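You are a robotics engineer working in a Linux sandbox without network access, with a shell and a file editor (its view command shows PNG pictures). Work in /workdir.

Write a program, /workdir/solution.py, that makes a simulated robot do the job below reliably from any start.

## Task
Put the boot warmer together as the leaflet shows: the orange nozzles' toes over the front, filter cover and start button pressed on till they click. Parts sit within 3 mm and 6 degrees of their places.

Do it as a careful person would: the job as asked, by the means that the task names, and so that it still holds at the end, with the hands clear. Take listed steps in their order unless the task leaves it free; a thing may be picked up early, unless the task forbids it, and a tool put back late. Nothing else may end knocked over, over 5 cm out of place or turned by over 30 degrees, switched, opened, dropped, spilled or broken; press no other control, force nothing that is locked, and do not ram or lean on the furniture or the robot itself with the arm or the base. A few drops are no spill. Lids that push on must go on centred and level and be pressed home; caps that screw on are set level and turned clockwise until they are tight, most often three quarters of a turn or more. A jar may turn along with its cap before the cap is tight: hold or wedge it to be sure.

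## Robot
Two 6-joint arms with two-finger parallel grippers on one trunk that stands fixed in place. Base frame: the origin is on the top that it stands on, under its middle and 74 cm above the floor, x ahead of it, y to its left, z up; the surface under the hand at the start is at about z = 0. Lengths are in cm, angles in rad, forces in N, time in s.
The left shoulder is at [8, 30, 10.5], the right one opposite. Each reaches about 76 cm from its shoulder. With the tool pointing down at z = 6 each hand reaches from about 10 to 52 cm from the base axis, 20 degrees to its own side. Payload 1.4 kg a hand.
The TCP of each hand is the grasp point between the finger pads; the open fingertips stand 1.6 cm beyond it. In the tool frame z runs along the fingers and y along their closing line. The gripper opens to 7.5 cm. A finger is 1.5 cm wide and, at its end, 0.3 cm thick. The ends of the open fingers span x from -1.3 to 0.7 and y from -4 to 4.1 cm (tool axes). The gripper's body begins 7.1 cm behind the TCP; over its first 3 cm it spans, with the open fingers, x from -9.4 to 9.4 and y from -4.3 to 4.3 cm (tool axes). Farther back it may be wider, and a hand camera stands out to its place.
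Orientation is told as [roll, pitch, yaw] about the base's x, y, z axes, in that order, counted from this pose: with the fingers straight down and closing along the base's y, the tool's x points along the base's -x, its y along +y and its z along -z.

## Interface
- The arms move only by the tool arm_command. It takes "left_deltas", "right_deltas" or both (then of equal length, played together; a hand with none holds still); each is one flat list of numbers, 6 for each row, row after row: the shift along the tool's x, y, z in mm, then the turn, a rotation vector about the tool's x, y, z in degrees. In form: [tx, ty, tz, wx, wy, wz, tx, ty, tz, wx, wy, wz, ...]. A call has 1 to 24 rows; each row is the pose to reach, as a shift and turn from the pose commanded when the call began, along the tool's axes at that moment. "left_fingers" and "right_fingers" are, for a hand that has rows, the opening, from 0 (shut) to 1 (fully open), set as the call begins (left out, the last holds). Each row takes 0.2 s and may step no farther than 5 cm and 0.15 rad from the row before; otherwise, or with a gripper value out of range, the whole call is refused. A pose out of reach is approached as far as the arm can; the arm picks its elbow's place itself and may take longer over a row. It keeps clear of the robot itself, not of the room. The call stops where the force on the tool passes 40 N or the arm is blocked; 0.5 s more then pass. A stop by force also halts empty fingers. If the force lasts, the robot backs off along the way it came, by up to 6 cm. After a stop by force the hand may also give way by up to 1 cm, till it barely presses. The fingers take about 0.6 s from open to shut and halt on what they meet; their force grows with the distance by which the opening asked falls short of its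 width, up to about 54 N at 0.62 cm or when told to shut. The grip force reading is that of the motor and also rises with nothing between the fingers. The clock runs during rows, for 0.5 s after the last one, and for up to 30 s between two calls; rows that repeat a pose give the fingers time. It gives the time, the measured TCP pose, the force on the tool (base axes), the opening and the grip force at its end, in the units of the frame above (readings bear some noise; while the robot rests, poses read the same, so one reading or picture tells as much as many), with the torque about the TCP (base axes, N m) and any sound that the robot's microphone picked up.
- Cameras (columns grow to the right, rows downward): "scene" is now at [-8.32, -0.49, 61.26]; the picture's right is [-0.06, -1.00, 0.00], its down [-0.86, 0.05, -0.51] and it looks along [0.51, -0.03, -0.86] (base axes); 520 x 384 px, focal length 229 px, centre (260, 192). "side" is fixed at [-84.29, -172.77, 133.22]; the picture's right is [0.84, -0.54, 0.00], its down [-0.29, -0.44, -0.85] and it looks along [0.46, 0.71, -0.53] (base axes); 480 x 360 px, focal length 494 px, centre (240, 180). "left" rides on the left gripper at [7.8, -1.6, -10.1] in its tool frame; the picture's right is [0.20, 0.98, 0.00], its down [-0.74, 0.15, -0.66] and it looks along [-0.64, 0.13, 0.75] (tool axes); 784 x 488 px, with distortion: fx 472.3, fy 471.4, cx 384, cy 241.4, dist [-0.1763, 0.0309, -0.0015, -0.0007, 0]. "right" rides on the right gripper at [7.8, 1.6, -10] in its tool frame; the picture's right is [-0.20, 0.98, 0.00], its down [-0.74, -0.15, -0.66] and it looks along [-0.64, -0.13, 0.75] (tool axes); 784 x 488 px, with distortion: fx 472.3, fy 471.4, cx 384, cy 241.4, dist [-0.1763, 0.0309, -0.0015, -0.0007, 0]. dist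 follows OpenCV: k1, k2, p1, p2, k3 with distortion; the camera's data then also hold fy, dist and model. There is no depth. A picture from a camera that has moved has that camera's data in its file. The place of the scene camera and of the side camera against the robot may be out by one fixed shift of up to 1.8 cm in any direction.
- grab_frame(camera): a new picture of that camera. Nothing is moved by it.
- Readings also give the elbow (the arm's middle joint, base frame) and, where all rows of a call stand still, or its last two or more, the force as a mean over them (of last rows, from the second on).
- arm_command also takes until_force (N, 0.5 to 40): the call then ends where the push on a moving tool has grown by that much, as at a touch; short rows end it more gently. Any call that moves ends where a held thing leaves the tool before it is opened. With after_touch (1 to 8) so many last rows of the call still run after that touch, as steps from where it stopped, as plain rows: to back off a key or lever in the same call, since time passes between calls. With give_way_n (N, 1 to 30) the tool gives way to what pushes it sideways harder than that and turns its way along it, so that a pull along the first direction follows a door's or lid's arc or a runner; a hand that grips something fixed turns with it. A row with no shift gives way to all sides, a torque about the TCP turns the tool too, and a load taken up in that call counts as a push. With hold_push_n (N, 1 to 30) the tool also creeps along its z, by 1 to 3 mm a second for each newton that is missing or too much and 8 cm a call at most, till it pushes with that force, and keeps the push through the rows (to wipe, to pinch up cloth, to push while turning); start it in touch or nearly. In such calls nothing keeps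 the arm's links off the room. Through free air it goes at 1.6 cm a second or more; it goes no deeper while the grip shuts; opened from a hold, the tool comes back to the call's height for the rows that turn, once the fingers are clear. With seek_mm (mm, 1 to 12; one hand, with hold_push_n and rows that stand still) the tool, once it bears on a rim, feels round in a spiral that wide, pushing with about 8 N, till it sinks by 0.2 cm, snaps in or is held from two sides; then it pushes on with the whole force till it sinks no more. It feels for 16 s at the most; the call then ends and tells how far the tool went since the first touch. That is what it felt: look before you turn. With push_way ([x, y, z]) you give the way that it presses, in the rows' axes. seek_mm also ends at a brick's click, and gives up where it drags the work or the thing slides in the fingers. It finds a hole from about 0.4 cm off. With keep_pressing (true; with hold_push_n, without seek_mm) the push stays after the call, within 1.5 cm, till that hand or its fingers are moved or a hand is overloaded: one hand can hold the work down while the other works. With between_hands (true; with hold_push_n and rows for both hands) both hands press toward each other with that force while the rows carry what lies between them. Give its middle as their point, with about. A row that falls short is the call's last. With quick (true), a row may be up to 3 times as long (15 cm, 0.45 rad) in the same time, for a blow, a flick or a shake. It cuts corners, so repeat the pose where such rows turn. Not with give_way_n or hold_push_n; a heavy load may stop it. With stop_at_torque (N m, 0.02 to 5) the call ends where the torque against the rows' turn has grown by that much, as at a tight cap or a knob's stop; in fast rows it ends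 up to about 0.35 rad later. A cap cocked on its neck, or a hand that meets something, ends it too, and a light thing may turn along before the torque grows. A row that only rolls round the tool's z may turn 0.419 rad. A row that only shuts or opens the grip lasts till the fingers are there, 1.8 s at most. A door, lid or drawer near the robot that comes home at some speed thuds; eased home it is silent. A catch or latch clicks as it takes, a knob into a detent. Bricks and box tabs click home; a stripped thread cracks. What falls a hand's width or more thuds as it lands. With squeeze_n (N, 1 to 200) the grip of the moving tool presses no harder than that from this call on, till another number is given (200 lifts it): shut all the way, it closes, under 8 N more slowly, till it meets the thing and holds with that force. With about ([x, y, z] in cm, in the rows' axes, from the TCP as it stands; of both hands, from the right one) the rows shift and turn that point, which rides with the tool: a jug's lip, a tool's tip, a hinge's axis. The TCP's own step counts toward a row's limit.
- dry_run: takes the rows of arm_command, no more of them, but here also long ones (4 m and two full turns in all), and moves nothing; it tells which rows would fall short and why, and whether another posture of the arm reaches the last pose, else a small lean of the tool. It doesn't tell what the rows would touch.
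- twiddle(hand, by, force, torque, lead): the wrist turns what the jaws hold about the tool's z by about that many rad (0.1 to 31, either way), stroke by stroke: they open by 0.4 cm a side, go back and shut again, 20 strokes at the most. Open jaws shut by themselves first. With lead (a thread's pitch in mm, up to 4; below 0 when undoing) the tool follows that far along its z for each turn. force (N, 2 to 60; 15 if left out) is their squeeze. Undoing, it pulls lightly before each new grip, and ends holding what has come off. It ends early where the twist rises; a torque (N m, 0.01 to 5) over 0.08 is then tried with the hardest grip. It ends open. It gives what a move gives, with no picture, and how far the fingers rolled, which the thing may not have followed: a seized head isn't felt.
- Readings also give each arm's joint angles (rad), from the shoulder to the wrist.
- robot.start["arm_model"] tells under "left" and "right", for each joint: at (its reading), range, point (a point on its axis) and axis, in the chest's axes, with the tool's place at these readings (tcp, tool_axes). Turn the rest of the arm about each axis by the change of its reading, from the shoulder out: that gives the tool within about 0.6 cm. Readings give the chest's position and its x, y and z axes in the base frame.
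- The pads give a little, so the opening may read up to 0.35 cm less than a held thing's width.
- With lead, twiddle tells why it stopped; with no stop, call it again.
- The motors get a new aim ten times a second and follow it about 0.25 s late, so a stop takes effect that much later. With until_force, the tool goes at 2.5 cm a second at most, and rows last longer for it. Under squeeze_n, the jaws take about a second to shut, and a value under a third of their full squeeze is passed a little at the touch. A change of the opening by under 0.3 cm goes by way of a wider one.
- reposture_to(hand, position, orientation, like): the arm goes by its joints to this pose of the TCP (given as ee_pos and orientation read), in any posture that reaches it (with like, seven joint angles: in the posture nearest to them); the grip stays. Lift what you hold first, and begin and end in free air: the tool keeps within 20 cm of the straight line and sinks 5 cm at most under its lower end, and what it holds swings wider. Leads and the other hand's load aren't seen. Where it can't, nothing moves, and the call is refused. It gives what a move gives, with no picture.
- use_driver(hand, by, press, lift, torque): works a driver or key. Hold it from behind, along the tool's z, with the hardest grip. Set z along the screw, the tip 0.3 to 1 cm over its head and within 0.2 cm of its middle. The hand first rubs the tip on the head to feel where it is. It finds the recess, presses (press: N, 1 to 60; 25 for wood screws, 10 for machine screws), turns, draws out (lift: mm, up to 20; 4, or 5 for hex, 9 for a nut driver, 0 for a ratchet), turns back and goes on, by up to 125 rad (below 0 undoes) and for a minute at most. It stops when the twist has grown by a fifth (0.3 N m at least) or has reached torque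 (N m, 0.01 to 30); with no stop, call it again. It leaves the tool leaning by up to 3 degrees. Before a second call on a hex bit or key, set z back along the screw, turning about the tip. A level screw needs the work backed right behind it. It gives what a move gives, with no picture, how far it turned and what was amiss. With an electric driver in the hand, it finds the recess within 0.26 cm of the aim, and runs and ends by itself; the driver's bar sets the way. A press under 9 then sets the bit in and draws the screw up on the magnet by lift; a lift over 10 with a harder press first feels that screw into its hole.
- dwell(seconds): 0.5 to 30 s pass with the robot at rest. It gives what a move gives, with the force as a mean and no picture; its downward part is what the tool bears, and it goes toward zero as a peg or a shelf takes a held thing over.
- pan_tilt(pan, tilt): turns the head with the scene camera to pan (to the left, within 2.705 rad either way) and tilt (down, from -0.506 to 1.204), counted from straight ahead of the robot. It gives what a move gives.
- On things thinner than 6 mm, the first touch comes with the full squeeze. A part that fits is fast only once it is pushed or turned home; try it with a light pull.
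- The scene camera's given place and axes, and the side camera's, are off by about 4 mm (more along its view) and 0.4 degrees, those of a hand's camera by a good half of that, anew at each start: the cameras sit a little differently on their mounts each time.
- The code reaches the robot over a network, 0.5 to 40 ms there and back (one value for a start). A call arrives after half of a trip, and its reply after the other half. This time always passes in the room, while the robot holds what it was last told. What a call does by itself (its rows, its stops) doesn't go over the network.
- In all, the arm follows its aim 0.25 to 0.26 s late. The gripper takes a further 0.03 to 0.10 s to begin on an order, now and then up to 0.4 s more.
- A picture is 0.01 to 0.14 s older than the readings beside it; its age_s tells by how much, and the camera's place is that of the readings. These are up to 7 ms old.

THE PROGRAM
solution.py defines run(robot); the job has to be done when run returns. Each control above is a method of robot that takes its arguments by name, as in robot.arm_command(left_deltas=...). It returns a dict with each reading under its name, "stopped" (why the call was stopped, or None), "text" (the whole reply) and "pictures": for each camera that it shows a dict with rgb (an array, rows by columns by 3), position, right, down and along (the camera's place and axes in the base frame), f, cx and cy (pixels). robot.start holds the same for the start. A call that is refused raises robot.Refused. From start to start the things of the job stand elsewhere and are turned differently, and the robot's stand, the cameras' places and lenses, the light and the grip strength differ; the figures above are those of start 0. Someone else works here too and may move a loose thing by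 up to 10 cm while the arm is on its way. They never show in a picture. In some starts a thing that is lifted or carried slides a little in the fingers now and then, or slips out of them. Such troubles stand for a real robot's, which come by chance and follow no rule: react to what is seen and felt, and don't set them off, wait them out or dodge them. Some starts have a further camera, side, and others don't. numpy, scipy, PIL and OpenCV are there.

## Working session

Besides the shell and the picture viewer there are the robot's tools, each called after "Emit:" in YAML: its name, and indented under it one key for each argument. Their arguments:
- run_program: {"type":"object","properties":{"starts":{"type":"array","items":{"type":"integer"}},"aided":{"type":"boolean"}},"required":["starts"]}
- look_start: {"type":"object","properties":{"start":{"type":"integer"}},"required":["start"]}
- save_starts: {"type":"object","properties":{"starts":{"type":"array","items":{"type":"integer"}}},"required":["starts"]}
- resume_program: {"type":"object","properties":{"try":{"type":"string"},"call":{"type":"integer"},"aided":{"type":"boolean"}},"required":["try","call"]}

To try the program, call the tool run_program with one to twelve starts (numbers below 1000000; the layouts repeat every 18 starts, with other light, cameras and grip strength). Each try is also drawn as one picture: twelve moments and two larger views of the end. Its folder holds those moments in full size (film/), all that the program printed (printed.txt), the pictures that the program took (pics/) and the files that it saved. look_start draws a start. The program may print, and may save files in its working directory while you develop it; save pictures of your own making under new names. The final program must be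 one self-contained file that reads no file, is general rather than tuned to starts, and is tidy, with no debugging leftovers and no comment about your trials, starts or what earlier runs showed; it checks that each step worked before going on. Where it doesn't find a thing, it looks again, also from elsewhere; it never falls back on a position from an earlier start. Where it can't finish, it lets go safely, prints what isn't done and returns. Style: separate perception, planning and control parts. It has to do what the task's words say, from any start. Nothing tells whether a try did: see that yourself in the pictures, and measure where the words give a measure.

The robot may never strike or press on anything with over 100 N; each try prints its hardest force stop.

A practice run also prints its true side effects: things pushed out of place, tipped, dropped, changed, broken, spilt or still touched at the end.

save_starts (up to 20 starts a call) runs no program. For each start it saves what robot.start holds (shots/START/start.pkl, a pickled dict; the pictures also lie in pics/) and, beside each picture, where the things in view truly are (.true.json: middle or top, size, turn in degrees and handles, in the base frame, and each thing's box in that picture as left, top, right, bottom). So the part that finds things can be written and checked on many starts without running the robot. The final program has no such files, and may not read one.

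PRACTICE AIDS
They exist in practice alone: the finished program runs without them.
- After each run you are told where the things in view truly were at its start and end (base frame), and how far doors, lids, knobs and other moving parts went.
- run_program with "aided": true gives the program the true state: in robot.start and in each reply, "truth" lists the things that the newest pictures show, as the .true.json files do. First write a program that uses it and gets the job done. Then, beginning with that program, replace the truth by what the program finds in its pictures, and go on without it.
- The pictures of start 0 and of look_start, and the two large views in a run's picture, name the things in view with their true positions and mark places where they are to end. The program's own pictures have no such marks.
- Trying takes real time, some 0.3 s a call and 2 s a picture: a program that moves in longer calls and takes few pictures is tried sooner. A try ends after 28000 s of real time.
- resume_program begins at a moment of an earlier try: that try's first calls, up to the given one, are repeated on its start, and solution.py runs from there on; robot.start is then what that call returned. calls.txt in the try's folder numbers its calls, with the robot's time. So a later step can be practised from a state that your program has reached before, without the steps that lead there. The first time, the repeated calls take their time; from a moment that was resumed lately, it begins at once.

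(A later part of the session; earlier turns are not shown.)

Emit:
run_program:
  starts: [268,269,270,271,272,273,274,275,276,277,278,334]

```text
start 268: the program ran to its end; ended at 736 s after 458 calls; force stops 0; side effects: none; picture: runs/046_start268/film.png
truly, at the start (base frame, cm): boot warmer base middle [39.1, -23.1, 3.6], turned -86.0 degrees; drip pan middle [37.8, -3.1, 0.8], turned 0.0 degrees; long grey tube middle [46.0, 7.8, 5.2], turned -54.0 degrees; long grey tube middle [52.7, 19.3, 5.2], turned 24.0 degrees; long grey tube middle [48.8, -50.2, 5.2], turned 95.0 degrees; long grey tube middle [14.4, -33.1, 5.2], turned 85.0 degrees; short black tube middle [7.8, -9.3, 3.7], turned 59.0 degrees; orange boot nozzle middle [28.9, 5.3, 3.2], turned 152.0 degrees; teal glove nozzle middle [37.1, 12.7, 3.4], turned -71.0 degrees; short black tube middle [11.7, -47.1, 3.7], turned -78.0 degrees; orange boot nozzle middle [29.2, -53.1, 3.2], turned -78.0 degrees; teal glove nozzle middle [36.6, -43.8, 3.4], turned -89.0 degrees; air filter middle [19.8, -45.1, 1.6], turned 9.0 degrees; cedar cartridge middle [25.2, -60.4, 1.6], turned -38.0 degrees; filter cover middle [41.5, -58.9, 1.9], turned -25.0 degrees; start button middle [36.3, 19.6, 0.9], turned -53.0 degrees
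truly, at the end (base frame, cm): boot warmer base middle [39.1, -23.1, 3.6], turned -86.0 degrees; drip pan middle [43.2, -22.8, 5.8], turned 93.0 degrees; long grey tube middle [43.9, -33.6, 10.6], turned -105.0 degrees; long grey tube middle [43.5, -26.4, 10.6], turned -30.0 degrees; long grey tube middle [43.1, -19.2, 10.6], turned 141.0 degrees; long grey tube middle [42.6, -12.1, 10.6], turned -76.0 degrees; short black tube middle [44.0, -33.6, 17.6], turned -9.0 degrees; orange boot nozzle middle [41.4, -12.2, 22.6], turned -86.0 degrees; teal glove nozzle middle [43.5, -26.4, 17.3], turned -152.0 degrees; short black tube middle [42.6, -12.1, 17.6], turned 33.0 degrees; orange boot nozzle middle [42.7, -33.7, 22.6], turned -86.0 degrees; teal glove nozzle middle [43.1, -19.2, 17.3], turned -98.0 degrees; air filter middle [33.7, -14.4, 6.6], turned 89.0 degrees; cedar cartridge middle [34.0, -18.7, 6.6], turned 46.0 degrees; filter cover middle [33.9, -16.4, 6.9], turned 94.0 degrees; start button middle [34.7, -32.9, 5.9], turned -70.0 degrees
Setback: the right arm cannot reach that far.
The boot warmer is put together.

start 269: the program ran to its end; ended at 732 s after 461 calls; force stops 0; side effects: none; picture: runs/046_start269/film.png
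truly, at the start (base frame, cm): boot warmer base middle [28.9, -15.4, 3.6], turned 176.0 degrees; drip pan middle [27.2, 8.2, 0.8], turned 9.0 degrees; long grey tube middle [38.8, 21.4, 5.2], turned 1.0 degrees; long grey tube middle [9.0, 7.6, 5.2], turned 13.0 degrees; long grey tube middle [35.1, -44.6, 5.2], turned 110.0 degrees; long grey tube middle [49.3, -27.4, 5.2], turned 75.0 degrees; short black tube middle [56.6, 26.5, 3.7], turned 136.0 degrees; orange boot nozzle middle [22.1, 20.0, 3.2], turned 157.0 degrees; teal glove nozzle middle [41.0, 32.0, 3.4], turned -87.0 degrees; short black tube middle [51.2, -52.8, 3.7], turned 149.0 degrees; orange boot nozzle middle [41.8, -36.8, 3.2], turned -92.0 degrees; teal glove nozzle middle [36.7, -30.2, 3.4], turned -109.0 degrees; air filter middle [27.9, -35.2, 1.6], turned -116.0 degrees; cedar cartridge middle [43.1, -53.6, 1.6], turned 99.0 degrees; filter cover middle [25.1, -51.2, 1.9], turned 170.0 degrees; start button middle [32.5, 26.9, 0.9], turned -54.0 degrees
truly, at the end (base frame, cm): boot warmer base middle [28.9, -15.4, 3.6], turned 176.0 degrees; drip pan middle [28.7, -19.6, 5.8], turned -4.0 degrees; long grey tube middle [25.0, -19.3, 10.6], turned -76.0 degrees; long grey tube middle [32.2, -19.8, 10.6], turned -46.0 degrees; long grey tube middle [17.9, -18.8, 10.6], turned 177.0 degrees; long grey tube middle [39.4, -20.3, 10.6], turned 92.0 degrees; short black tube middle [17.8, -18.8, 17.6], turned 65.0 degrees; orange boot nozzle middle [17.9, -17.5, 22.6], turned 176.0 degrees; teal glove nozzle middle [32.3, -19.8, 17.3], turned -150.0 degrees; short black tube middle [39.3, -20.3, 17.6], turned 152.0 degrees; orange boot nozzle middle [39.4, -19.0, 22.6], turned 176.0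 degrees; teal glove nozzle middle [25.1, -19.3, 17.3], turned -115.0 degrees; air filter middle [38.3, -11.2, 6.6], turned -76.0 degrees; filter cover middle [36.2, -11.1, 6.9], turned 176.0 degrees; start button middle [19.8, -9.8, 5.9], turned -148.0 degrees
truly, parts that move: light switch rocker turns from -7 (shut) to 7 (open) degrees: 7 at the start, 7 to 7 on the way, 7 at the end
The boot warmer is put together.

start 270: the program ran to its end; ended at 139 s after 35 calls; force stops 0; side effects: none; picture: runs/046_start270/film.png
truly, at the start (base frame, cm): boot warmer base middle [32.5, -10.4, 3.6], turned -169.0 degrees; drip pan middle [35.4, 7.9, 0.8], turned -3.0 degrees; long grey tube middle [45.7, 22.8, 5.2], turned 136.0 degrees; long grey tube middle [7.7, 14.9, 5.2], turned -146.0 degrees; long grey tube middle [17.3, -38.9, 5.2], turned 23.0 degrees; long grey tube middle [50.1, -42.5, 5.2], turned -57.0 degrees; short black tube middle [25.3, 36.1, 3.7], turned -178.0 degrees; orange boot nozzle middle [23.5, 16.8, 3.2], turned -104.0 degrees; teal glove nozzle middle [37.9, 19.4, 3.4], turned -91.0 degrees; short black tube middle [22.8, -28.9, 3.7], turned -133.0 degrees; orange boot nozzle middle [29.6, -44.0, 3.2], turned -95.0 degrees; teal glove nozzle middle [35.8, -37.5, 3.4], turned -76.0 degrees; air filter middle [30.3, -28.5, 1.6], turned -110.0 degrees; cedar cartridge middle [49.7, -34.7, 1.6], turned -58.0 degrees; filter cover middle [40.5, -51.3, 1.9], turned 95.0 degrees; start button middle [23.7, 23.0, 0.9], turned -87.0 degrees
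truly, at the end (base frame, cm): boot warmer base middle [32.5, -10.4, 3.6], turned -169.0 degrees; drip pan middle [35.4, 7.9, 0.8], turned -3.0 degrees; long grey tube middle [45.7, 22.8, 5.2], turned 136.0 degrees; long grey tube middle [7.7, 14.9, 5.2], turned -146.0 degrees; long grey tube middle [17.3, -38.9, 5.2], turned 23.0 degrees; long grey tube middle [50.1, -42.5, 5.2], turned -57.0 degrees; short black tube middle [25.3, 36.1, 3.7], turned -178.0 degrees; orange boot nozzle middle [23.5, 16.8, 3.2], turned -104.0 degrees; teal glove nozzle middle [37.9, 19.4, 3.4], turned -91.0 degrees; short black tube middle [22.8, -28.9, 3.7], turned -133.0 degrees; orange boot nozzle middle [29.6, -44.0, 3.2], turned -95.0 degrees; teal glove nozzle middle [35.8, -37.5, 3.4], turned -76.0 degrees; air filter middle [30.3, -28.5, 1.6], turned -110.0 degrees; cedar cartridge middle [49.7, -34.7, 1.6], turned -58.0 degrees; filter cover middle [40.5, -51.3, 1.9], turned 95.0 degrees; start button middle [23.7, 23.0, 0.9], turned -87.0 degrees
Cannot go on: there is no way to take the air filter to its place.
Not done: drip pan, cedar cartridge, air filter, start button, filter cover, grey tube, grey tube, grey tube, grey tube, teal nozzle, teal nozzle, black tube, black tube, orange nozzle, orange nozzle.

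start 271: the program ran to its end; ended at 756 s after 473 calls; force stops 0; side effects: none; picture: runs/046_start271/film.png
truly, at the start (base frame, cm): boot warmer base middle [34.3, 18.4, 3.6], turned 167.0 degrees; drip pan middle [41.3, 38.7, 0.8], turned -2.0 degrees; long grey tube middle [46.4, 48.1, 5.2], turned 176.0 degrees; long grey tube middle [14.7, 61.9, 5.2], turned 14.0 degrees; long grey tube middle [48.3, -5.2, 5.2], turned 18.0 degrees; long grey tube middle [34.6, 2.4, 5.2], turned -92.0 degrees; short black tube middle [33.5, 64.7, 3.7], turned 137.0 degrees; orange boot nozzle middle [21.3, 42.4, 3.2], turned -68.0 degrees; teal glove nozzle middle [22.6, 51.0, 3.4], turned -91.0 degrees; short black tube middle [30.8, -21.3, 3.7], turned -166.0 degrees; orange boot nozzle middle [26.0, -14.6, 3.2], turned -104.0 degrees; teal glove nozzle middle [41.5, -7.2, 3.4], turned -170.0 degrees; air filter middle [20.1, 1.4, 1.6], turned -96.0 degrees; cedar cartridge middle [48.1, 1.0, 1.6], turned 35.0 degrees; filter cover middle [44.5, -21.5, 1.9], turned 173.0 degrees; start button middle [26.0, 57.4, 0.9], turned -128.0 degrees
truly, at the end (base frame, cm): boot warmer base middle [34.3, 18.4, 3.6], turned 167.0 degrees; drip pan middle [33.4, 14.3, 5.8], turned -12.0 degrees; long grey tube middle [36.9, 13.5, 10.6], turned 133.0 degrees; long grey tube middle [29.8, 15.1, 10.6], turned -93.0 degrees; long grey tube middle [22.8, 16.7, 10.6], turned 67.0 degrees; long grey tube middle [43.9, 12.0, 10.6], turned -77.0 degrees; short black tube middle [43.9, 12.0, 17.6], turned 89.0 degrees; orange boot nozzle middle [23.1, 17.8, 22.6], turned 167.0 degrees; teal glove nozzle middle [29.9, 15.1, 17.3], turned -175.0 degrees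; short black tube middle [22.8, 16.6, 17.6], turned -144.0 degrees; orange boot nozzle middle [44.1, 13.2, 22.6], turned 167.0 degrees; teal glove nozzle middle [36.9, 13.6, 17.3], turned -146.0 degrees; air filter middle [44.2, 21.1, 6.6], turned -52.0 degrees; cedar cartridge middle [39.9, 22.1, 6.6], turned -2.0 degrees; filter cover middle [42.1, 21.6, 6.9], turned -13.0 degrees; start button middle [26.1, 25.4, 5.9], turned 170.0 degrees
The boot warmer is put together.

start 272: the program ran to its end; ended at 719 s after 464 calls; force stops 0; side effects: none; picture: runs/046_start272/film.png
truly, at the start (base frame, cm): boot warmer base middle [16.3, 1.2, 3.6], turned -85.0 degrees; drip pan middle [35.0, 1.0, 0.8], turned 84.0 degrees; long grey tube middle [46.9, 5.9, 5.2], turned -43.0 degrees; long grey tube middle [20.4, 24.0, 5.2], turned 67.0 degrees; long grey tube middle [20.7, -20.1, 5.2], turned 155.0 degrees; long grey tube middle [40.5, -52.1, 5.2], turned -28.0 degrees; short black tube middle [36.8, 40.9, 3.7], turned 125.0 degrees; orange boot nozzle middle [29.5, 23.4, 3.2], turned -83.0 degrees; teal glove nozzle middle [37.7, 33.0, 3.4], turned 122.0 degrees; short black tube middle [55.8, -32.8, 3.7], turned 13.0 degrees; orange boot nozzle middle [37.9, -32.5, 3.2], turned -76.0 degrees; teal glove nozzle middle [40.2, -20.8, 3.4], turned -115.0 degrees; air filter middle [30.1, -32.0, 1.6], turned -81.0 degrees; cedar cartridge middle [25.6, -41.8, 1.6], turned 73.0 degrees; filter cover middle [34.9, -42.4, 1.9], turned -87.0 degrees; start button middle [22.4, 32.2, 0.9], turned -85.0 degrees
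truly, at the end (base frame, cm): boot warmer base middle [16.3, 1.2, 3.6], turned -85.0 degrees; drip pan middle [20.5, 1.4, 5.8], turned 95.0 degrees; long grey tube middle [20.2, 5.1, 10.6], turned -71.0 degrees; long grey tube middle [19.6, 12.3, 10.6], turned 9.0 degrees; long grey tube middle [21.3, -9.3, 10.6], turned -160.0 degrees; long grey tube middle [20.8, -2.1, 10.6], turned 64.0 degrees; short black tube middle [19.5, 12.3, 17.6], turned 53.0 degrees; orange boot nozzle middle [20.0, -9.2, 22.6], turned -87.0 degrees; teal glove nozzle middle [20.1, 5.2, 17.3], turned 70.0 degrees; short black tube middle [21.3, -9.2, 17.6], turned 62.0 degrees; orange boot nozzle middle [18.3, 12.2, 22.6], turned -86.0 degrees; teal glove nozzle middle [20.7, -2.1, 17.3], turned -69.0 degrees; air filter middle [10.7, 9.8, 6.6], turned -2.0 degrees; cedar cartridge middle [11.0, 5.5, 6.6], turned -178.0 degrees; filter cover middle [10.9, 7.8, 6.9], turned 95.0 degrees; start button middle [12.1, -8.7, 5.9], turned 158.0 degrees
Setback: the orange nozzle has moved.
The boot warmer is put together.

start 273: the program ran to its end; ended at 782 s after 484 calls; force stops 0; side effects: none; picture: runs/046_start273/film.png
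truly, at the start (base frame, cm): boot warmer base middle [26.1, 3.2, 3.6], turned 157.0 degrees; drip pan middle [37.8, 26.9, 0.8], turned 0.0 degrees; long grey tube middle [16.7, 25.8, 5.2], turned 24.0 degrees; long grey tube middle [45.4, 48.0, 5.2], turned -82.0 degrees; long grey tube middle [43.6, -15.6, 5.2], turned 140.0 degrees; long grey tube middle [28.0, -23.7, 5.2], turned 77.0 degrees; short black tube middle [13.1, 47.6, 3.7], turned -138.0 degrees; orange boot nozzle middle [21.4, 36.8, 3.2], turned -99.0 degrees; teal glove nozzle middle [36.2, 36.8, 3.4], turned -87.0 degrees; short black tube middle [42.8, -44.4, 3.7], turned 139.0 degrees; orange boot nozzle middle [39.2, -23.6, 3.2], turned -100.0 degrees; teal glove nozzle middle [34.5, -15.9, 3.4], turned 99.0 degrees; air filter middle [21.6, -14.6, 1.6], turned -120.0 degrees; cedar cartridge middle [48.8, -24.1, 1.6], turned -51.0 degrees; filter cover middle [25.2, -32.4, 1.9], turned -9.0 degrees; start button middle [28.7, 37.8, 0.9], turned -63.0 degrees
truly, at the end (base frame, cm): boot warmer base middle [26.1, 3.2, 3.6], turned 157.0 degrees; drip pan middle [24.5, -0.7, 5.8], turned -22.0 degrees; long grey tube middle [14.5, 3.6, 10.6], turned -174.0 degrees; long grey tube middle [27.8, -2.1, 10.6], turned -162.0 degrees; long grey tube middle [21.2, 0.8, 10.6], turned 179.0 degrees; long grey tube middle [34.5, -4.7, 10.6], turned 92.0 degrees; short black tube middle [14.4, 3.6, 17.6], turned 52.0 degrees; orange boot nozzle middle [14.9, 4.9, 22.6], turned 158.0 degrees; teal glove nozzle middle [27.8, -2.0, 17.3], turned -156.0 degrees; short black tube middle [34.4, -4.7, 17.6], turned -142.0 degrees; orange boot nozzle middle [34.9, -3.5, 22.6], turned 158.0 degrees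; teal glove nozzle middle [21.2, 0.7, 17.3], turned 138.0 degrees; air filter middle [36.4, 4.2, 6.6], turned -86.0 degrees; cedar cartridge middle [32.2, 5.8, 6.6], turned -11.0 degrees; filter cover middle [34.4, 5.0, 6.9], turned 157.0 degrees; start button middle [19.3, 11.5, 5.9], turned -130.0 degrees
The boot warmer is put together.

start 274: the program ran to its end; ended at 751 s after 494 calls; force stops 0; side effects: none; picture: runs/046_start274/film.png
truly, at the start (base frame, cm): boot warmer base middle [40.0, 7.3, 3.6], turned -91.0 degrees; drip pan middle [37.6, 28.1, 0.8], turned 0.0 degrees; long grey tube middle [48.3, 35.7, 5.2], turned 42.0 degrees; long grey tube middle [22.3, 19.9, 5.2], turned -11.0 degrees; long grey tube middle [43.3, -14.5, 5.2], turned 71.0 degrees; long grey tube middle [28.6, -39.4, 5.2], turned -124.0 degrees; short black tube middle [54.8, 50.6, 3.7], turned 37.0 degrees; orange boot nozzle middle [21.8, 36.3, 3.2], turned -113.0 degrees; teal glove nozzle middle [36.9, 35.3, 3.4], turned -92.0 degrees; short black tube middle [45.3, -38.7, 3.7], turned 28.0 degrees; orange boot nozzle middle [41.8, -24.5, 3.2], turned -50.0 degrees; teal glove nozzle middle [33.8, -16.3, 3.4], turned -18.0 degrees; air filter middle [18.3, -8.2, 1.6], turned -123.0 degrees; cedar cartridge middle [57.9, -25.7, 1.6], turned -9.0 degrees; filter cover middle [19.3, -26.0, 1.9], turned -24.0 degrees; start button middle [32.2, 43.4, 0.9], turned -78.0 degrees
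truly, at the end (base frame, cm): boot warmer base middle [40.0, 7.3, 3.6], turned -91.0 degrees; drip pan middle [44.2, 7.1, 5.8], turned -92.0 degrees; long grey tube middle [44.5, 17.9, 10.6], turned 30.0 degrees; long grey tube middle [44.3, 10.8, 10.6], turned 12.0 degrees; long grey tube middle [44.2, 3.6, 10.6], turned 82.0 degrees; long grey tube middle [43.9, -3.6, 10.6], turned -61.0 degrees; short black tube middle [44.5, 17.9, 17.6], turned 7.0 degrees; orange boot nozzle middle [43.3, 18.0, 22.6], turned -91.0 degrees; teal glove nozzle middle [44.2, 3.6, 17.3], turned -109.0 degrees; short black tube middle [43.9, -3.6, 17.6], turned 77.0 degrees; orange boot nozzle middle [42.6, -3.6, 22.6], turned -91.0 degrees; teal glove nozzle middle [44.3, 10.7, 17.3], turned 11.0 degrees; air filter middle [35.5, 16.5, 6.6], turned -64.0 degrees; cedar cartridge middle [35.4, 12.2, 6.6], turned 38.0 degrees; filter cover middle [35.4, 14.4, 6.9], turned 89.0 degrees; start button middle [34.8, -2.1, 5.9], turned -165.0 degrees
Setback: the left arm was held up.
The boot warmer is put together.

start 275: the program ran to its end; ended at 779 s after 479 calls; force stops 0; side effects: none; picture: runs/046_start275/film.png
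truly, at the start (base frame, cm): boot warmer base middle [28.0, -20.6, 3.6], turned 7.0 degrees; drip pan middle [37.6, -4.7, 0.8], turned 4.0 degrees; long grey tube middle [44.4, 6.6, 5.2], turned -19.0 degrees; long grey tube middle [15.0, 10.7, 5.2], turned -37.0 degrees; long grey tube middle [17.1, -40.5, 5.2], turned 160.0 degrees; long grey tube middle [32.4, -38.0, 5.2], turned 163.0 degrees; short black tube middle [14.3, -2.7, 3.7], turned 164.0 degrees; orange boot nozzle middle [27.9, 6.8, 3.2], turned -88.0 degrees; teal glove nozzle middle [39.1, 15.3, 3.4], turned -94.0 degrees; short black tube middle [44.0, -35.6, 3.7], turned -25.0 degrees; orange boot nozzle middle [38.0, -55.7, 3.2], turned 105.0 degrees; teal glove nozzle middle [40.5, -45.2, 3.4], turned -119.0 degrees; air filter middle [30.0, -50.2, 1.6], turned -65.0 degrees; cedar cartridge middle [57.0, -55.1, 1.6], turned -108.0 degrees; filter cover middle [20.5, -64.4, 1.9], turned -37.0 degrees; start button middle [30.4, 15.3, 0.9], turned -21.0 degrees
truly, at the end (base frame, cm): boot warmer base middle [28.0, -20.6, 3.6], turned 7.0 degrees; drip pan middle [27.6, -16.4, 5.8], turned 7.0 degrees; long grey tube middle [16.8, -17.7, 10.6], turned -75.0 degrees; long grey tube middle [38.2, -15.2, 10.6], turned -90.0 degrees; long grey tube middle [24.0, -16.9, 10.6], turned -95.0 degrees; long grey tube middle [31.1, -16.0, 10.6], turned -159.0 degrees; short black tube middle [16.7, -17.7, 17.6], turned 177.0 degrees; orange boot nozzle middle [16.8, -19.0, 22.6], turned 7.0 degrees; teal glove nozzle middle [24.0, -16.9, 17.3], turned -149.0 degrees; short black tube middle [38.2, -15.2, 17.6], turned -22.0 degrees; orange boot nozzle middle [38.3, -16.4, 22.6], turned 7.0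 degrees; teal glove nozzle middle [31.1, -16.0, 17.3], turned -78.0 degrees; air filter middle [19.6, -26.4, 6.6], turned -32.0 degrees; cedar cartridge middle [23.8, -25.9, 6.6], turned -110.0 degrees; filter cover middle [21.6, -26.2, 6.9], turned 7.0 degrees; start button middle [38.0, -24.5, 5.9], turned -67.0 degrees
The boot warmer is put together.

start 276: the program ran to its end; ended at 759 s after 480 calls; force stops 0; side effects: none; picture: runs/046_start276/film.png
truly, at the start (base frame, cm): boot warmer base middle [18.9, 4.1, 3.6], turned 80.0 degrees; drip pan middle [31.9, 25.7, 0.8], turned -2.0 degrees; long grey tube middle [61.3, 41.6, 5.2], turned 158.0 degrees; long grey tube middle [33.1, 52.9, 5.2], turned -170.0 degrees; long grey tube middle [51.8, -32.8, 5.2], turned 90.0 degrees; long grey tube middle [40.8, 1.1, 5.2], turned -144.0 degrees; short black tube middle [41.5, 14.5, 3.7], turned 22.0 degrees; orange boot nozzle middle [24.6, 34.6, 3.2], turned -95.0 degrees; teal glove nozzle middle [37.5, 40.4, 3.4], turned 48.0 degrees; short black tube middle [41.1, -37.1, 3.7], turned 103.0 degrees; orange boot nozzle middle [41.4, -27.7, 3.2], turned -97.0 degrees; teal glove nozzle middle [40.9, -6.0, 3.4], turned -64.0 degrees; air filter middle [32.7, -16.5, 1.6], turned -119.0 degrees; cedar cartridge middle [14.6, -22.6, 1.6], turned -115.0 degrees; filter cover middle [23.2, -28.3, 1.9], turned 13.0 degrees; start button middle [29.7, 41.4, 0.9], turned -120.0 degrees
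truly, at the end (base frame, cm): boot warmer base middle [18.9, 4.1, 3.6], turned 80.0 degrees; drip pan middle [14.8, 4.7, 5.8], turned -100.0 degrees; long grey tube middle [12.9, -5.8, 10.6], turned 65.0 degrees; long grey tube middle [14.2, 1.2, 10.6], turned 80.0 degrees; long grey tube middle [16.7, 15.5, 10.6], turned 176.0 degrees; long grey tube middle [15.4, 8.4, 10.6], turned -113.0 degrees; short black tube middle [12.9, -5.9, 17.6], turned -44.0 degrees; orange boot nozzle middle [14.2, -6.2, 22.6], turned 80.0 degrees; teal glove nozzle middle [14.2, 1.2, 17.3], turned -97.0 degrees; short black tube middle [16.7, 15.5, 17.6], turned 172.0 degrees; orange boot nozzle middle [17.9, 15.4, 22.6], turned 82.0 degrees; teal glove nozzle middle [15.4, 8.3, 17.3], turned -24.0 degrees; air filter middle [22.1, -5.6, 6.6], turned -85.0 degrees; cedar cartridge middle [22.9, -1.3, 6.6], turned 55.0 degrees; filter cover middle [22.4, -3.6, 6.9], turned 80.0 degrees; start button middle [25.5, 12.6, 5.9], turned 128.0 degrees
The boot warmer is put together.

start 277: the program ran to its end; ended at 756 s after 473 calls; force stops 0; side effects: none; picture: runs/046_start277/film.png
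truly, at the start (base frame, cm): boot warmer base middle [35.8, 5.6, 3.6], turned -90.0 degrees; drip pan middle [37.6, 28.8, 0.8], turned 0.0 degrees; long grey tube middle [11.6, 12.7, 5.2], turned -112.0 degrees; long grey tube middle [25.9, 49.6, 5.2], turned -22.0 degrees; long grey tube middle [18.2, 3.5, 5.2], turned -48.0 degrees; long grey tube middle [10.7, -5.8, 5.2], turned -57.0 degrees; short black tube middle [46.0, 44.2, 3.7], turned 9.0 degrees; orange boot nozzle middle [17.6, 34.7, 3.2], turned -98.0 degrees; teal glove nozzle middle [45.6, 38.2, 3.4], turned -93.0 degrees; short black tube middle [49.1, -18.2, 3.7], turned 51.0 degrees; orange boot nozzle middle [29.8, -22.6, 3.2], turned -30.0 degrees; teal glove nozzle middle [40.2, -18.3, 3.4], turned 130.0 degrees; air filter middle [19.1, -15.8, 1.6], turned -73.0 degrees; cedar cartridge middle [21.5, -28.4, 1.6], turned 90.0 degrees; filter cover middle [37.7, -37.7, 1.9], turned -93.0 degrees; start button middle [33.5, 41.5, 0.9], turned 3.0 degrees
truly, at the end (base frame, cm): boot warmer base middle [35.8, 5.6, 3.6], turned -90.0 degrees; drip pan middle [39.9, 5.5, 5.8], turned -90.0 degrees; long grey tube middle [40.0, -5.2, 10.6], turned -140.0 degrees; long grey tube middle [40.0, 16.4, 10.6], turned -99.0 degrees; long grey tube middle [40.0, 9.1, 10.6], turned -35.0 degrees; long grey tube middle [40.0, 1.9, 10.6], turned -33.0 degrees; short black tube middle [40.0, 16.3, 17.6], turned -20.0 degrees; orange boot nozzle middle [38.8, -5.3, 22.6], turned -90.0 degrees; teal glove nozzle middle [40.0, 9.2, 17.3], turned 175.0 degrees; short black tube middle [40.0, -5.2, 17.6], turned 71.0 degrees; orange boot nozzle middle [38.8, 16.3, 22.6], turned -90.0 degrees; teal glove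 nozzle middle [40.0, 2.0, 17.3], turned -179.0 degrees; air filter middle [31.0, 14.8, 6.6], turned -8.0 degrees; cedar cartridge middle [31.0, 10.3, 6.6], turned 180.0 degrees; filter cover middle [31.0, 12.6, 6.9], turned 90.0 degrees; start button middle [30.8, -3.9, 5.9], turned -74.0 degrees
Setback: the drip pan seems not to have stayed in its place.
Setback: the orange nozzle has moved.
The boot warmer is put together.

start 278: the program ran to its end; ended at 757 s after 466 calls; force stops 0; side effects: none; picture: runs/046_start278/film.png
truly, at the start (base frame, cm): boot warmer base middle [27.8, 5.1, 3.6], turned 97.0 degrees; drip pan middle [48.3, 26.8, 0.8], turned -4.0 degrees; long grey tube middle [5.0, 13.1, 5.2], turned 142.0 degrees; long grey tube middle [12.5, 46.3, 5.2], turned -147.0 degrees; long grey tube middle [11.5, -12.7, 5.2], turned -143.0 degrees; long grey tube middle [44.5, 4.4, 5.2], turned 160.0 degrees; short black tube middle [19.7, 37.6, 3.7], turned -84.0 degrees; orange boot nozzle middle [33.7, 35.6, 3.2], turned -88.0 degrees; teal glove nozzle middle [35.0, 42.3, 3.4], turned -135.0 degrees; short black tube middle [56.5, -30.9, 3.7], turned -30.0 degrees; orange boot nozzle middle [45.5, -15.8, 3.2], turned -66.0 degrees; teal glove nozzle middle [44.1, -8.1, 3.4], turned -86.0 degrees; air filter middle [32.9, -15.0, 1.6], turned -96.0 degrees; cedar cartridge middle [38.7, -30.6, 1.6], turned 116.0 degrees; filter cover middle [26.1, -38.7, 1.9], turned 20.0 degrees; start button middle [27.4, 43.6, 0.9], turned -94.0 degrees
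truly, at the end (base frame, cm): boot warmer base middle [27.8, 5.1, 3.6], turned 97.0 degrees; drip pan middle [23.6, 4.5, 5.8], turned -83.0 degrees; long grey tube middle [24.9, -6.1, 10.6], turned 145.0 degrees; long grey tube middle [23.2, 8.1, 10.6], turned 74.0 degrees; long grey tube middle [24.1, 1.0, 10.6], turned -122.0 degrees; long grey tube middle [22.4, 15.3, 10.6], turned 149.0 degrees; short black tube middle [22.4, 15.4, 17.6], turned -88.0 degrees; orange boot nozzle middle [26.2, -5.9, 22.6], turned 97.0 degrees; teal glove nozzle middle [23.2, 8.2, 17.3], turned 98.0 degrees; short black tube middle [25.0, -6.1, 17.6], turned 24.0 degrees; orange boot nozzle middle [23.7, 15.6, 22.6], turned 99.0 degrees; teal glove nozzle middle [24.1, 1.0, 17.3], turned -39.0 degrees; air filter middle [33.7, -3.3, 6.6], turned -88.0 degrees; cedar cartridge middle [33.2, 1.1, 6.6], turned 175.0 degrees; filter cover middle [33.4, -1.3, 6.9], turned 97.0 degrees; start button middle [31.7, 15.1, 5.9], turned 168.0 degrees
Setback: the teal nozzle has moved.
The boot warmer is put together.

start 334: the program ran to its end; ended at 792 s after 490 calls; force stops 0; side effects: none; picture: runs/046_start334/film.png
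truly, at the start (base frame, cm): boot warmer base middle [31.3, 13.1, 3.6], turned 30.0 degrees; drip pan middle [27.4, 37.2, 0.8], turned -1.0 degrees; long grey tube middle [7.7, 48.3, 5.2], turned -127.0 degrees; long grey tube middle [45.8, 61.9, 5.2], turned 150.0 degrees; long grey tube middle [11.9, -8.1, 5.2], turned -28.0 degrees; long grey tube middle [45.2, -13.4, 5.2], turned 91.0 degrees; short black tube middle [13.4, 55.4, 3.7], turned 45.0 degrees; orange boot nozzle middle [27.5, 46.1, 3.2], turned -61.0 degrees; teal glove nozzle middle [46.6, 45.6, 3.4], turned -123.0 degrees; short black tube middle [47.4, -23.2, 3.7], turned -136.0 degrees; orange boot nozzle middle [30.3, -14.4, 3.2], turned -73.0 degrees; teal glove nozzle middle [46.7, -6.5, 3.4], turned -94.0 degrees; air filter middle [35.6, -7.8, 1.6], turned 28.0 degrees; cedar cartridge middle [58.9, -6.8, 1.6], turned -176.0 degrees; filter cover middle [35.0, -23.2, 1.9], turned -174.0 degrees; start button middle [16.7, 48.8, 0.9], turned 72.0 degrees
truly, at the end (base frame, cm): boot warmer base middle [31.3, 13.1, 3.6], turned 30.0 degrees; drip pan middle [29.3, 16.7, 5.8], turned 30.0 degrees; long grey tube middle [32.3, 18.5, 10.6], turned 141.0 degrees; long grey tube middle [26.1, 14.9, 10.6], turned 92.0 degrees; long grey tube middle [38.5, 22.1, 10.6], turned 27.0 degrees; long grey tube middle [19.8, 11.2, 10.6], turned 136.0 degrees; short black tube middle [38.5, 22.1, 17.6], turned -21.0 degrees; orange boot nozzle middle [20.6, 10.2, 22.6], turned 31.0 degrees; teal glove nozzle middle [32.4, 18.5, 17.3], turned -165.0 degrees; short black tube middle [19.9, 11.2, 17.6], turned -86.0 degrees; orange boot nozzle middle [39.1, 21.0, 22.6], turned 30.0 degrees; teal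 glove nozzle middle [26.2, 14.9, 17.3], turned -109.0 degrees; air filter middle [25.9, 4.3, 6.6], turned 29.0 degrees; filter cover middle [27.7, 5.4, 6.9], turned -150.0 degrees; start button middle [42.0, 13.5, 5.9], turned -3.0 degrees; green lace peg middle [31.2, -52.2, 1.4], turned -90.0 degrees
truly, parts that move: light switch rocker turns from -7 (shut) to 7 (open) degrees: 7 at the start, 7 to 7 on the way, 7 at the end
The boot warmer is put together.
```

```bash
cd /workdir; ls runs/046_start270 runs/046_start270/pics | head -80; cat runs/046_start270/calls.txt | cut -c1-160; cat runs/046_start270/printed.txt
```

```text
runs/046_start270:
calls.txt
film
film.png
pics
printed.txt
solution.py

runs/046_start270/pics:
000_left.json
000_left.png
000_right.json
000_right.png
000_scene.json
000_scene.png
000_side.json
000_side.png
011_scene.json
011_scene.png
014_right.json
014_right.png
016_right.json
016_right.png
019_right.json
019_right.png
024_left.json
024_left.png
027_left.json
027_left.png
030_left.json
030_left.png
034_scene.json
034_scene.png
037_left.json
037_left.png
040_scene.json
040_scene.png
043_left.json
043_left.png
1 1.0 s arm_command
2 3.4 s arm_command
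3 4.3 s arm_command
4 6.5 s arm_command
5 9.1 s arm_command
6 9.9 s reposture_to
7 12.5 s arm_command
8 13.2 s reposture_to
9 13.3 s grab_frame
10 22.5 s arm_command
11 22.5 s grab_frame
12 26.1 s arm_command
13 26.1 s grab_frame
14 30.7 s arm_command
15 30.7 s grab_frame
16 35.4 s arm_command
17 36.1 s reposture_to
18 40.3 s arm_command
19 40.4 s grab_frame
20 52.9 s arm_command
21 53.0 s grab_frame
22 65.6 s arm_command
23 65.6 s grab_frame
24 80.1 s arm_command
25 80.9 s reposture_to
26 102.5 s grab_frame
27 109.8 s arm_command
28 109.9 s grab_frame
29 114.3 s arm_command
30 115.1 s reposture_to
31 127.0 s grab_frame
32 134.1 s arm_command
33 134.2 s grab_frame
34 138.6 s arm_command
35 139.4 s reposture_to
Cannot go on: there is no way to take the air filter to its place.
Not done: drip pan, cedar cartridge, air filter, start button, filter cover, grey tube, grey tube, grey tube, grey tube, teal nozzle, teal nozzle, black tube, black tube, orange nozzle, orange nozzle.
```

View /workdir/runs/046_start270/film.png

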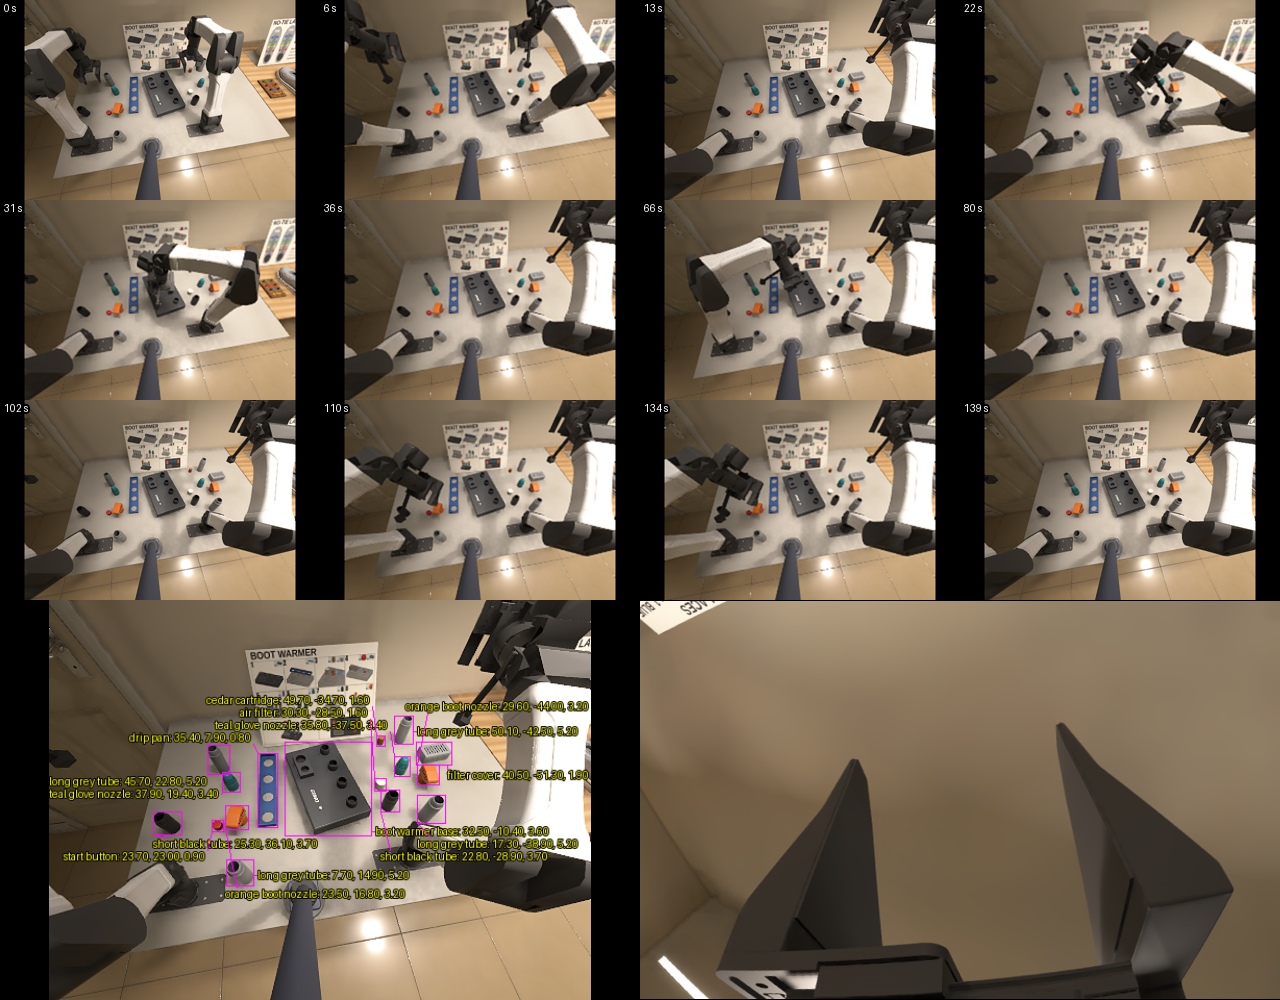

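```bash
cd /workdir; cat dev/dbg.py; cat dev/ck.py; cat runs/046_start270/pics/037_left.json | head -c 900
```

```text
import numpy as np, cv2, pickle, time, os
from scipy.spatial.transform import Rotation as Rot
LOG=[None]; CAND=[]; TRACK=[]; ST=dict(n=0,calls=0,truth=None,t0=time.time(),job=None,data=None)
np.set_printoptions(suppress=True,linewidth=200)
SAVE=os.environ.get('NOSAVE') is None
def log(*a):
    if LOG[0] is None: LOG[0]=open('log.txt','w')
    print(*a,file=LOG[0],flush=True)
def start(job): ST['job']=job
def candidate(kind,level,match,colour,merit): CAND.append((kind.name,level,match.support,match.shown,colour,merit))
def name(b): return b.kind.name.split()[0 if b.kind.name.split()[0] not in('filter','start','drip') else 1][:5] if hasattr(b,'kind') else 'fing'
def tracked(sight,body,match,moved=None):
    if match: TRACK.append(f'{name(body)}:{match.support:.2f}/{match.shown:.1f}'+('*' if moved is not None else '')+('?' if getattr(body,'lost',0) else ''))
SEEN={}
def realigned(sight,body,match,other):
    if other and other.support>match.support-0.03: TRACK.append(f'[ALIAS {name(body)} {match.support:.2f}/{match.shown:.1f}>{other.support:.2f}/{other.shown:.1f}]')
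def found(job):
    W=job.world; new=[b for b in W.bodies if not b.lost and SEEN.get(id(b),True)]
    for b in W.bodies: SEEN[id(b)]=b.lost
    if new or W.missing(): log('FOUND',*[f"{name(b)}{np.round(b.middle(),1)}t{np.degrees(np.arccos(np.clip(b.pose()[2,2],-1,1))):.0f}" for b in new],'MISSING',[k.name for k in W.missing()])
def frame(reply): ST['truth']=reply.get('truth'); ST['calls']+=1; ST['data']=reply['pictures']
def tw(T): return np.r_[T[:3,3],np.degrees(Rot.from_matrix(T[:3,:3]).as_rotvec())]
def moved(arm,r,n,opt):
    ST['calls']+=1; h=arm.name; H=arm.hand
    ex={k:v for k,v in r.items() if not k.startswith(('left','right','chest','head')) and k not in('text','pictures','truth','time','stopped')}
    d=H.read_pose[:3,3]-arm.aim[:3,3]; a=np.degrees(Rot.from_matrix(H.read_pose[:3,:3]@arm.aim[:3,:3].T).as_rotvec())
    log(f"#{ST['calls']} {r['time']:.0f} {h[0]} n{n}",np.round(H.pose()[:3,3],2),'lag',np.round(d,2),np.round(a,1),'F',np.round(r[h+'_wrist_force']).astype(int),f"o{r[h+'_opening']} g{r[h+'_grip_force']:.0f}",{k.split('_')[-1]:(round(v,2) if isinstance(v,float) else v) for k,v in opt.items()} or '',r['stopped'] or '',ex or '')
    if r.get('truth'): ST['mtruth']=r['truth']
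    with open('moves.pkl','ab') as f: pickle.dump(dict(h=h,aim=arm.aim,read=H.read_pose,r={k:v for k,v in r.items() if k!='pictures'},n=n,opt=opt,call=ST['calls']),f)
def transfer(T):
    if T is None: log('TRANSFER none'); return
    log(f"TRANSFER {T.body.kind.name} {T.hand.name} at {np.round(T.body.pose()[:3,3],1)} -> {'slot' if T.slot else 'table'} {np.round(T.goal[:3,3],1)} lean {np.degrees(np.arccos(np.clip(T.goal[2,2],-1,1))):.0f} tilt {np.degrees(np.arctan2(np.hypot(*T.grasp.tool[:2,2]),-T.grasp.tool[2,2])):.0f} wide {T.grasp.wide:.1f} cost {T.cost:.1f} real {time.time()-ST['t0']:.0f}s")
NAME={'boot warmer base':'base','drip pan':'drip pan','long grey tube':'grey tube','short black tube':'black tube','orange boot nozzle':'orange nozzle','teal glove nozzle':'teal nozzle','air filter':'air filter','cedar cartridge':'cedar cartridge','filter cover':'filter cover','start button':'start button'}
def looked(job,sight):
    W=job.world; out=[]
    T=ST['truth']
    if isinstance(T,dict): T=T.get('things')
    for t in T or []:
        c=[b for b in W.bodies if b.kind.name==NAME.get(t['name'])]
        if c:
            b=min(c,key=lambda b:np.linalg.norm(b.middle()-t['centre'])); d=b.middle()-t['centre']
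            if b.parent in W.hands or b.kind.name=='base' or np.linalg.norm(d)>1.5: out.append(f"{name(b)}{np.round(d,2)}t{t.get('tilt')}/{np.degrees(np.arccos(min(1,b.pose()[2,2]))):.1f}")
    for b in W.bodies:
        if b.lost: SEEN[id(b)]=True; out.append('LOST:'+name(b))
    log(f"#{ST['calls']} LOOK {ST['n']} {sight.camera.name}",' '.join(TRACK),'| err' if out else '',*out); TRACK.clear()
    if SAVE:
        os.makedirs('ov',exist_ok=True); cv2.imwrite(f"ov/{ST['n']:03d}.jpg",overlay(sight,scale=2 if sight.camera.name=='scene' else 1.5),[1,85])
        with open('looks.pkl','ab') as f: pickle.dump(dict(n=ST['n'],call=ST['calls'],cam=sight.camera.name,eye=sight.camera.pose(),truth=T,bodies=[(b.kind.name,b.pose(),b.lost) for b in W.bodies],hands=[(h.q.copy(),h.errors.copy(),h.opening,h.pose(),h.camera.local) for h in W.hands]),f)
    ST['n']+=1
def overlay(sight,things=None,scale=2,gamma=0.7):
    pic=sight.picture; inv=np.linalg.inv
    im=cv2.resize(((pic.rgb[...,::-1]/255.)**gamma*255).astype('uint8'),None,fx=scale,fy=scale,interpolation=cv2.INTER_CUBIC)
    eye=sight.camera.pose()
    if things is None: things=[b for b in sight.world.bodies if not b.lost]+(sight.camera.parent.fingers() if sight.camera.name!='scene' else [])
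    for b in things:
        P=inv(eye)@b.pose(); sm,_=sight.outline(b.shape,P,sight.screens(b))
        if len(sm)<2: continue
        u,n,L=sight.trace(b.shape,P,sm); o,c=pic.nearest_edges(u,n,b.shape.shade[sm],1.2)
        for p,a,g in zip(u,o,c): cv2.circle(im,tuple(np.round((p*scale+(scale-1)/2)*4).astype(int)),4,(0,255,0) if g>0.014 and abs(a)<1.1 else (0,0,255),-1,cv2.LINE_AA,2)
    return im[::-1,::-1].copy() if pic.lens.any() else im

# ---- checkpoints and experiments
import io
G={}
def _names():
    d={k:v for k,v in G.items() if isinstance(v,type) or callable(v) and getattr(v,'__module__','')==G['__name__']}
    for k in G['KINDS']: d['kind:'+k.name]=k; d['shape:'+k.name]=k.shape
    return d
def checkpoint(job):
    ids={id(v):k for k,v in _names().items()}; ids[id(job.robot)]='robot'
    class P(pickle.Pickler):
        def persistent_id(self,o): return ids.get(id(o))
    os.makedirs('ck',exist_ok=True)
    with open(f"ck/{ST['calls']}.pkl",'wb') as f: P(f).dump(job)
    log('CHECKPOINT',ST['calls'])
def restore(path,robot):
    d=_names(); d['robot']=robot
    class U(pickle.Unpickler):
        def persistent_load(self,k): return d[k]
    ST['calls']=int(os.path.basename(path)[:-4]); job=U(open(path,'rb')).load(); ST['job']=job
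    return job
def experiment(robot,g):
    G.update(g)
    if not os.path.exists('/workdir/dev/exp.py'): return False
    e=dict(g); exec(compile(open('/workdir/dev/exp.py').read(),'exp.py','exec'),e); e['experiment'](robot); return True

# ---- fault injection (practice only): dev/faults.json = {"lift": p, "hover": p, "kinds": [...], "most": n}
import json
FAULT=dict(done=set(),rng=None,n=0)
def fault(job,stage,transfer):
    if not os.path.exists('/workdir/dev/faults.json'): return
    cfg=json.load(open('/workdir/dev/faults.json')); body=transfer.body
    if FAULT['rng'] is None: FAULT['rng']=np.random.default_rng(int(abs(job.robot.start['left_ee_pos'][0]*1000+job.robot.start['right_ee_pos'][2]*100))+cfg.get('seed',0))
    rng=FAULT['rng']; key=(stage,job.world.bodies.index(body))
    if key in FAULT['done'] or FAULT['n']>=cfg.get('most',99) or cfg.get('kinds') and body.kind.name not in cfg['kinds']: return
    FAULT['done'].add(key)
    if rng.random()>cfg.get(stage,0): return
    FAULT['n']+=1; arm=job.arms[transfer.hand]; H=transfer.hand; g=G
    up,tilt=(rng.uniform(*cfg.get('up',(1,5))),rng.uniform(*cfg.get('tilt',(5,35)))) if stage=='lift' else (1.0,rng.uniform(0,10))
    side=np.r_[rng.normal(0,cfg.get('side',2),2),0] if stage=='hover' else np.zeros(3)
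    log(f'FAULT {stage} {body.kind.name} up {up:.1f} tilt {tilt:.0f}'); print(f'FAULT {stage} {body.kind.name}.')
    arm.glide(g['shift'](z=up)@H.pose()); arm.glide(g['shift'](*side)@H.pose()@g['turn']('y',np.radians(tilt)))
    H.held=None; arm.grip(min(7.5,H.opening+0.8)); H.held=body
    if stage=='lift': arm.glide(g['shift'](z=cfg.get('after',2))@H.pose())
    raise g['Setback']('fault injected')
import os; os.environ['NOSAVE']='1'
import sol,dbg,pickle,cv2,numpy as np,time,sys
from sol import *
dbg.G.update(vars(sol)); dbg.LOG[0]=open('/dev/null','w')
def load(run,n): return dbg.restore(f'/workdir/runs/{run}/ck/{n}.pkl',None)
def show(W):
    for b in W.bodies: print(b.kind.name,np.round(b.middle(),1),round(np.degrees(lean_of(b.pose()))),'lost'*bool(b.lost),'seated'*b.seated,end='; ')
    print([np.round(h.column()[0,:3],1) for h in W.hands])
{"position": [11.03, 22.11, 25.62], "right": [0.4548, 0.887, -0.0794], "down": [0.4875, -0.1733, 0.8557], "along": [0.7454, -0.4279, -0.5113], "f": 472.3, "cx": 384.0, "cy": 241.4, "fy": 471.4, "dist": [-0.1763, 0.0309, -0.0015, -0.0007, 0], "model": "radial", "age_s": 0.112}
```

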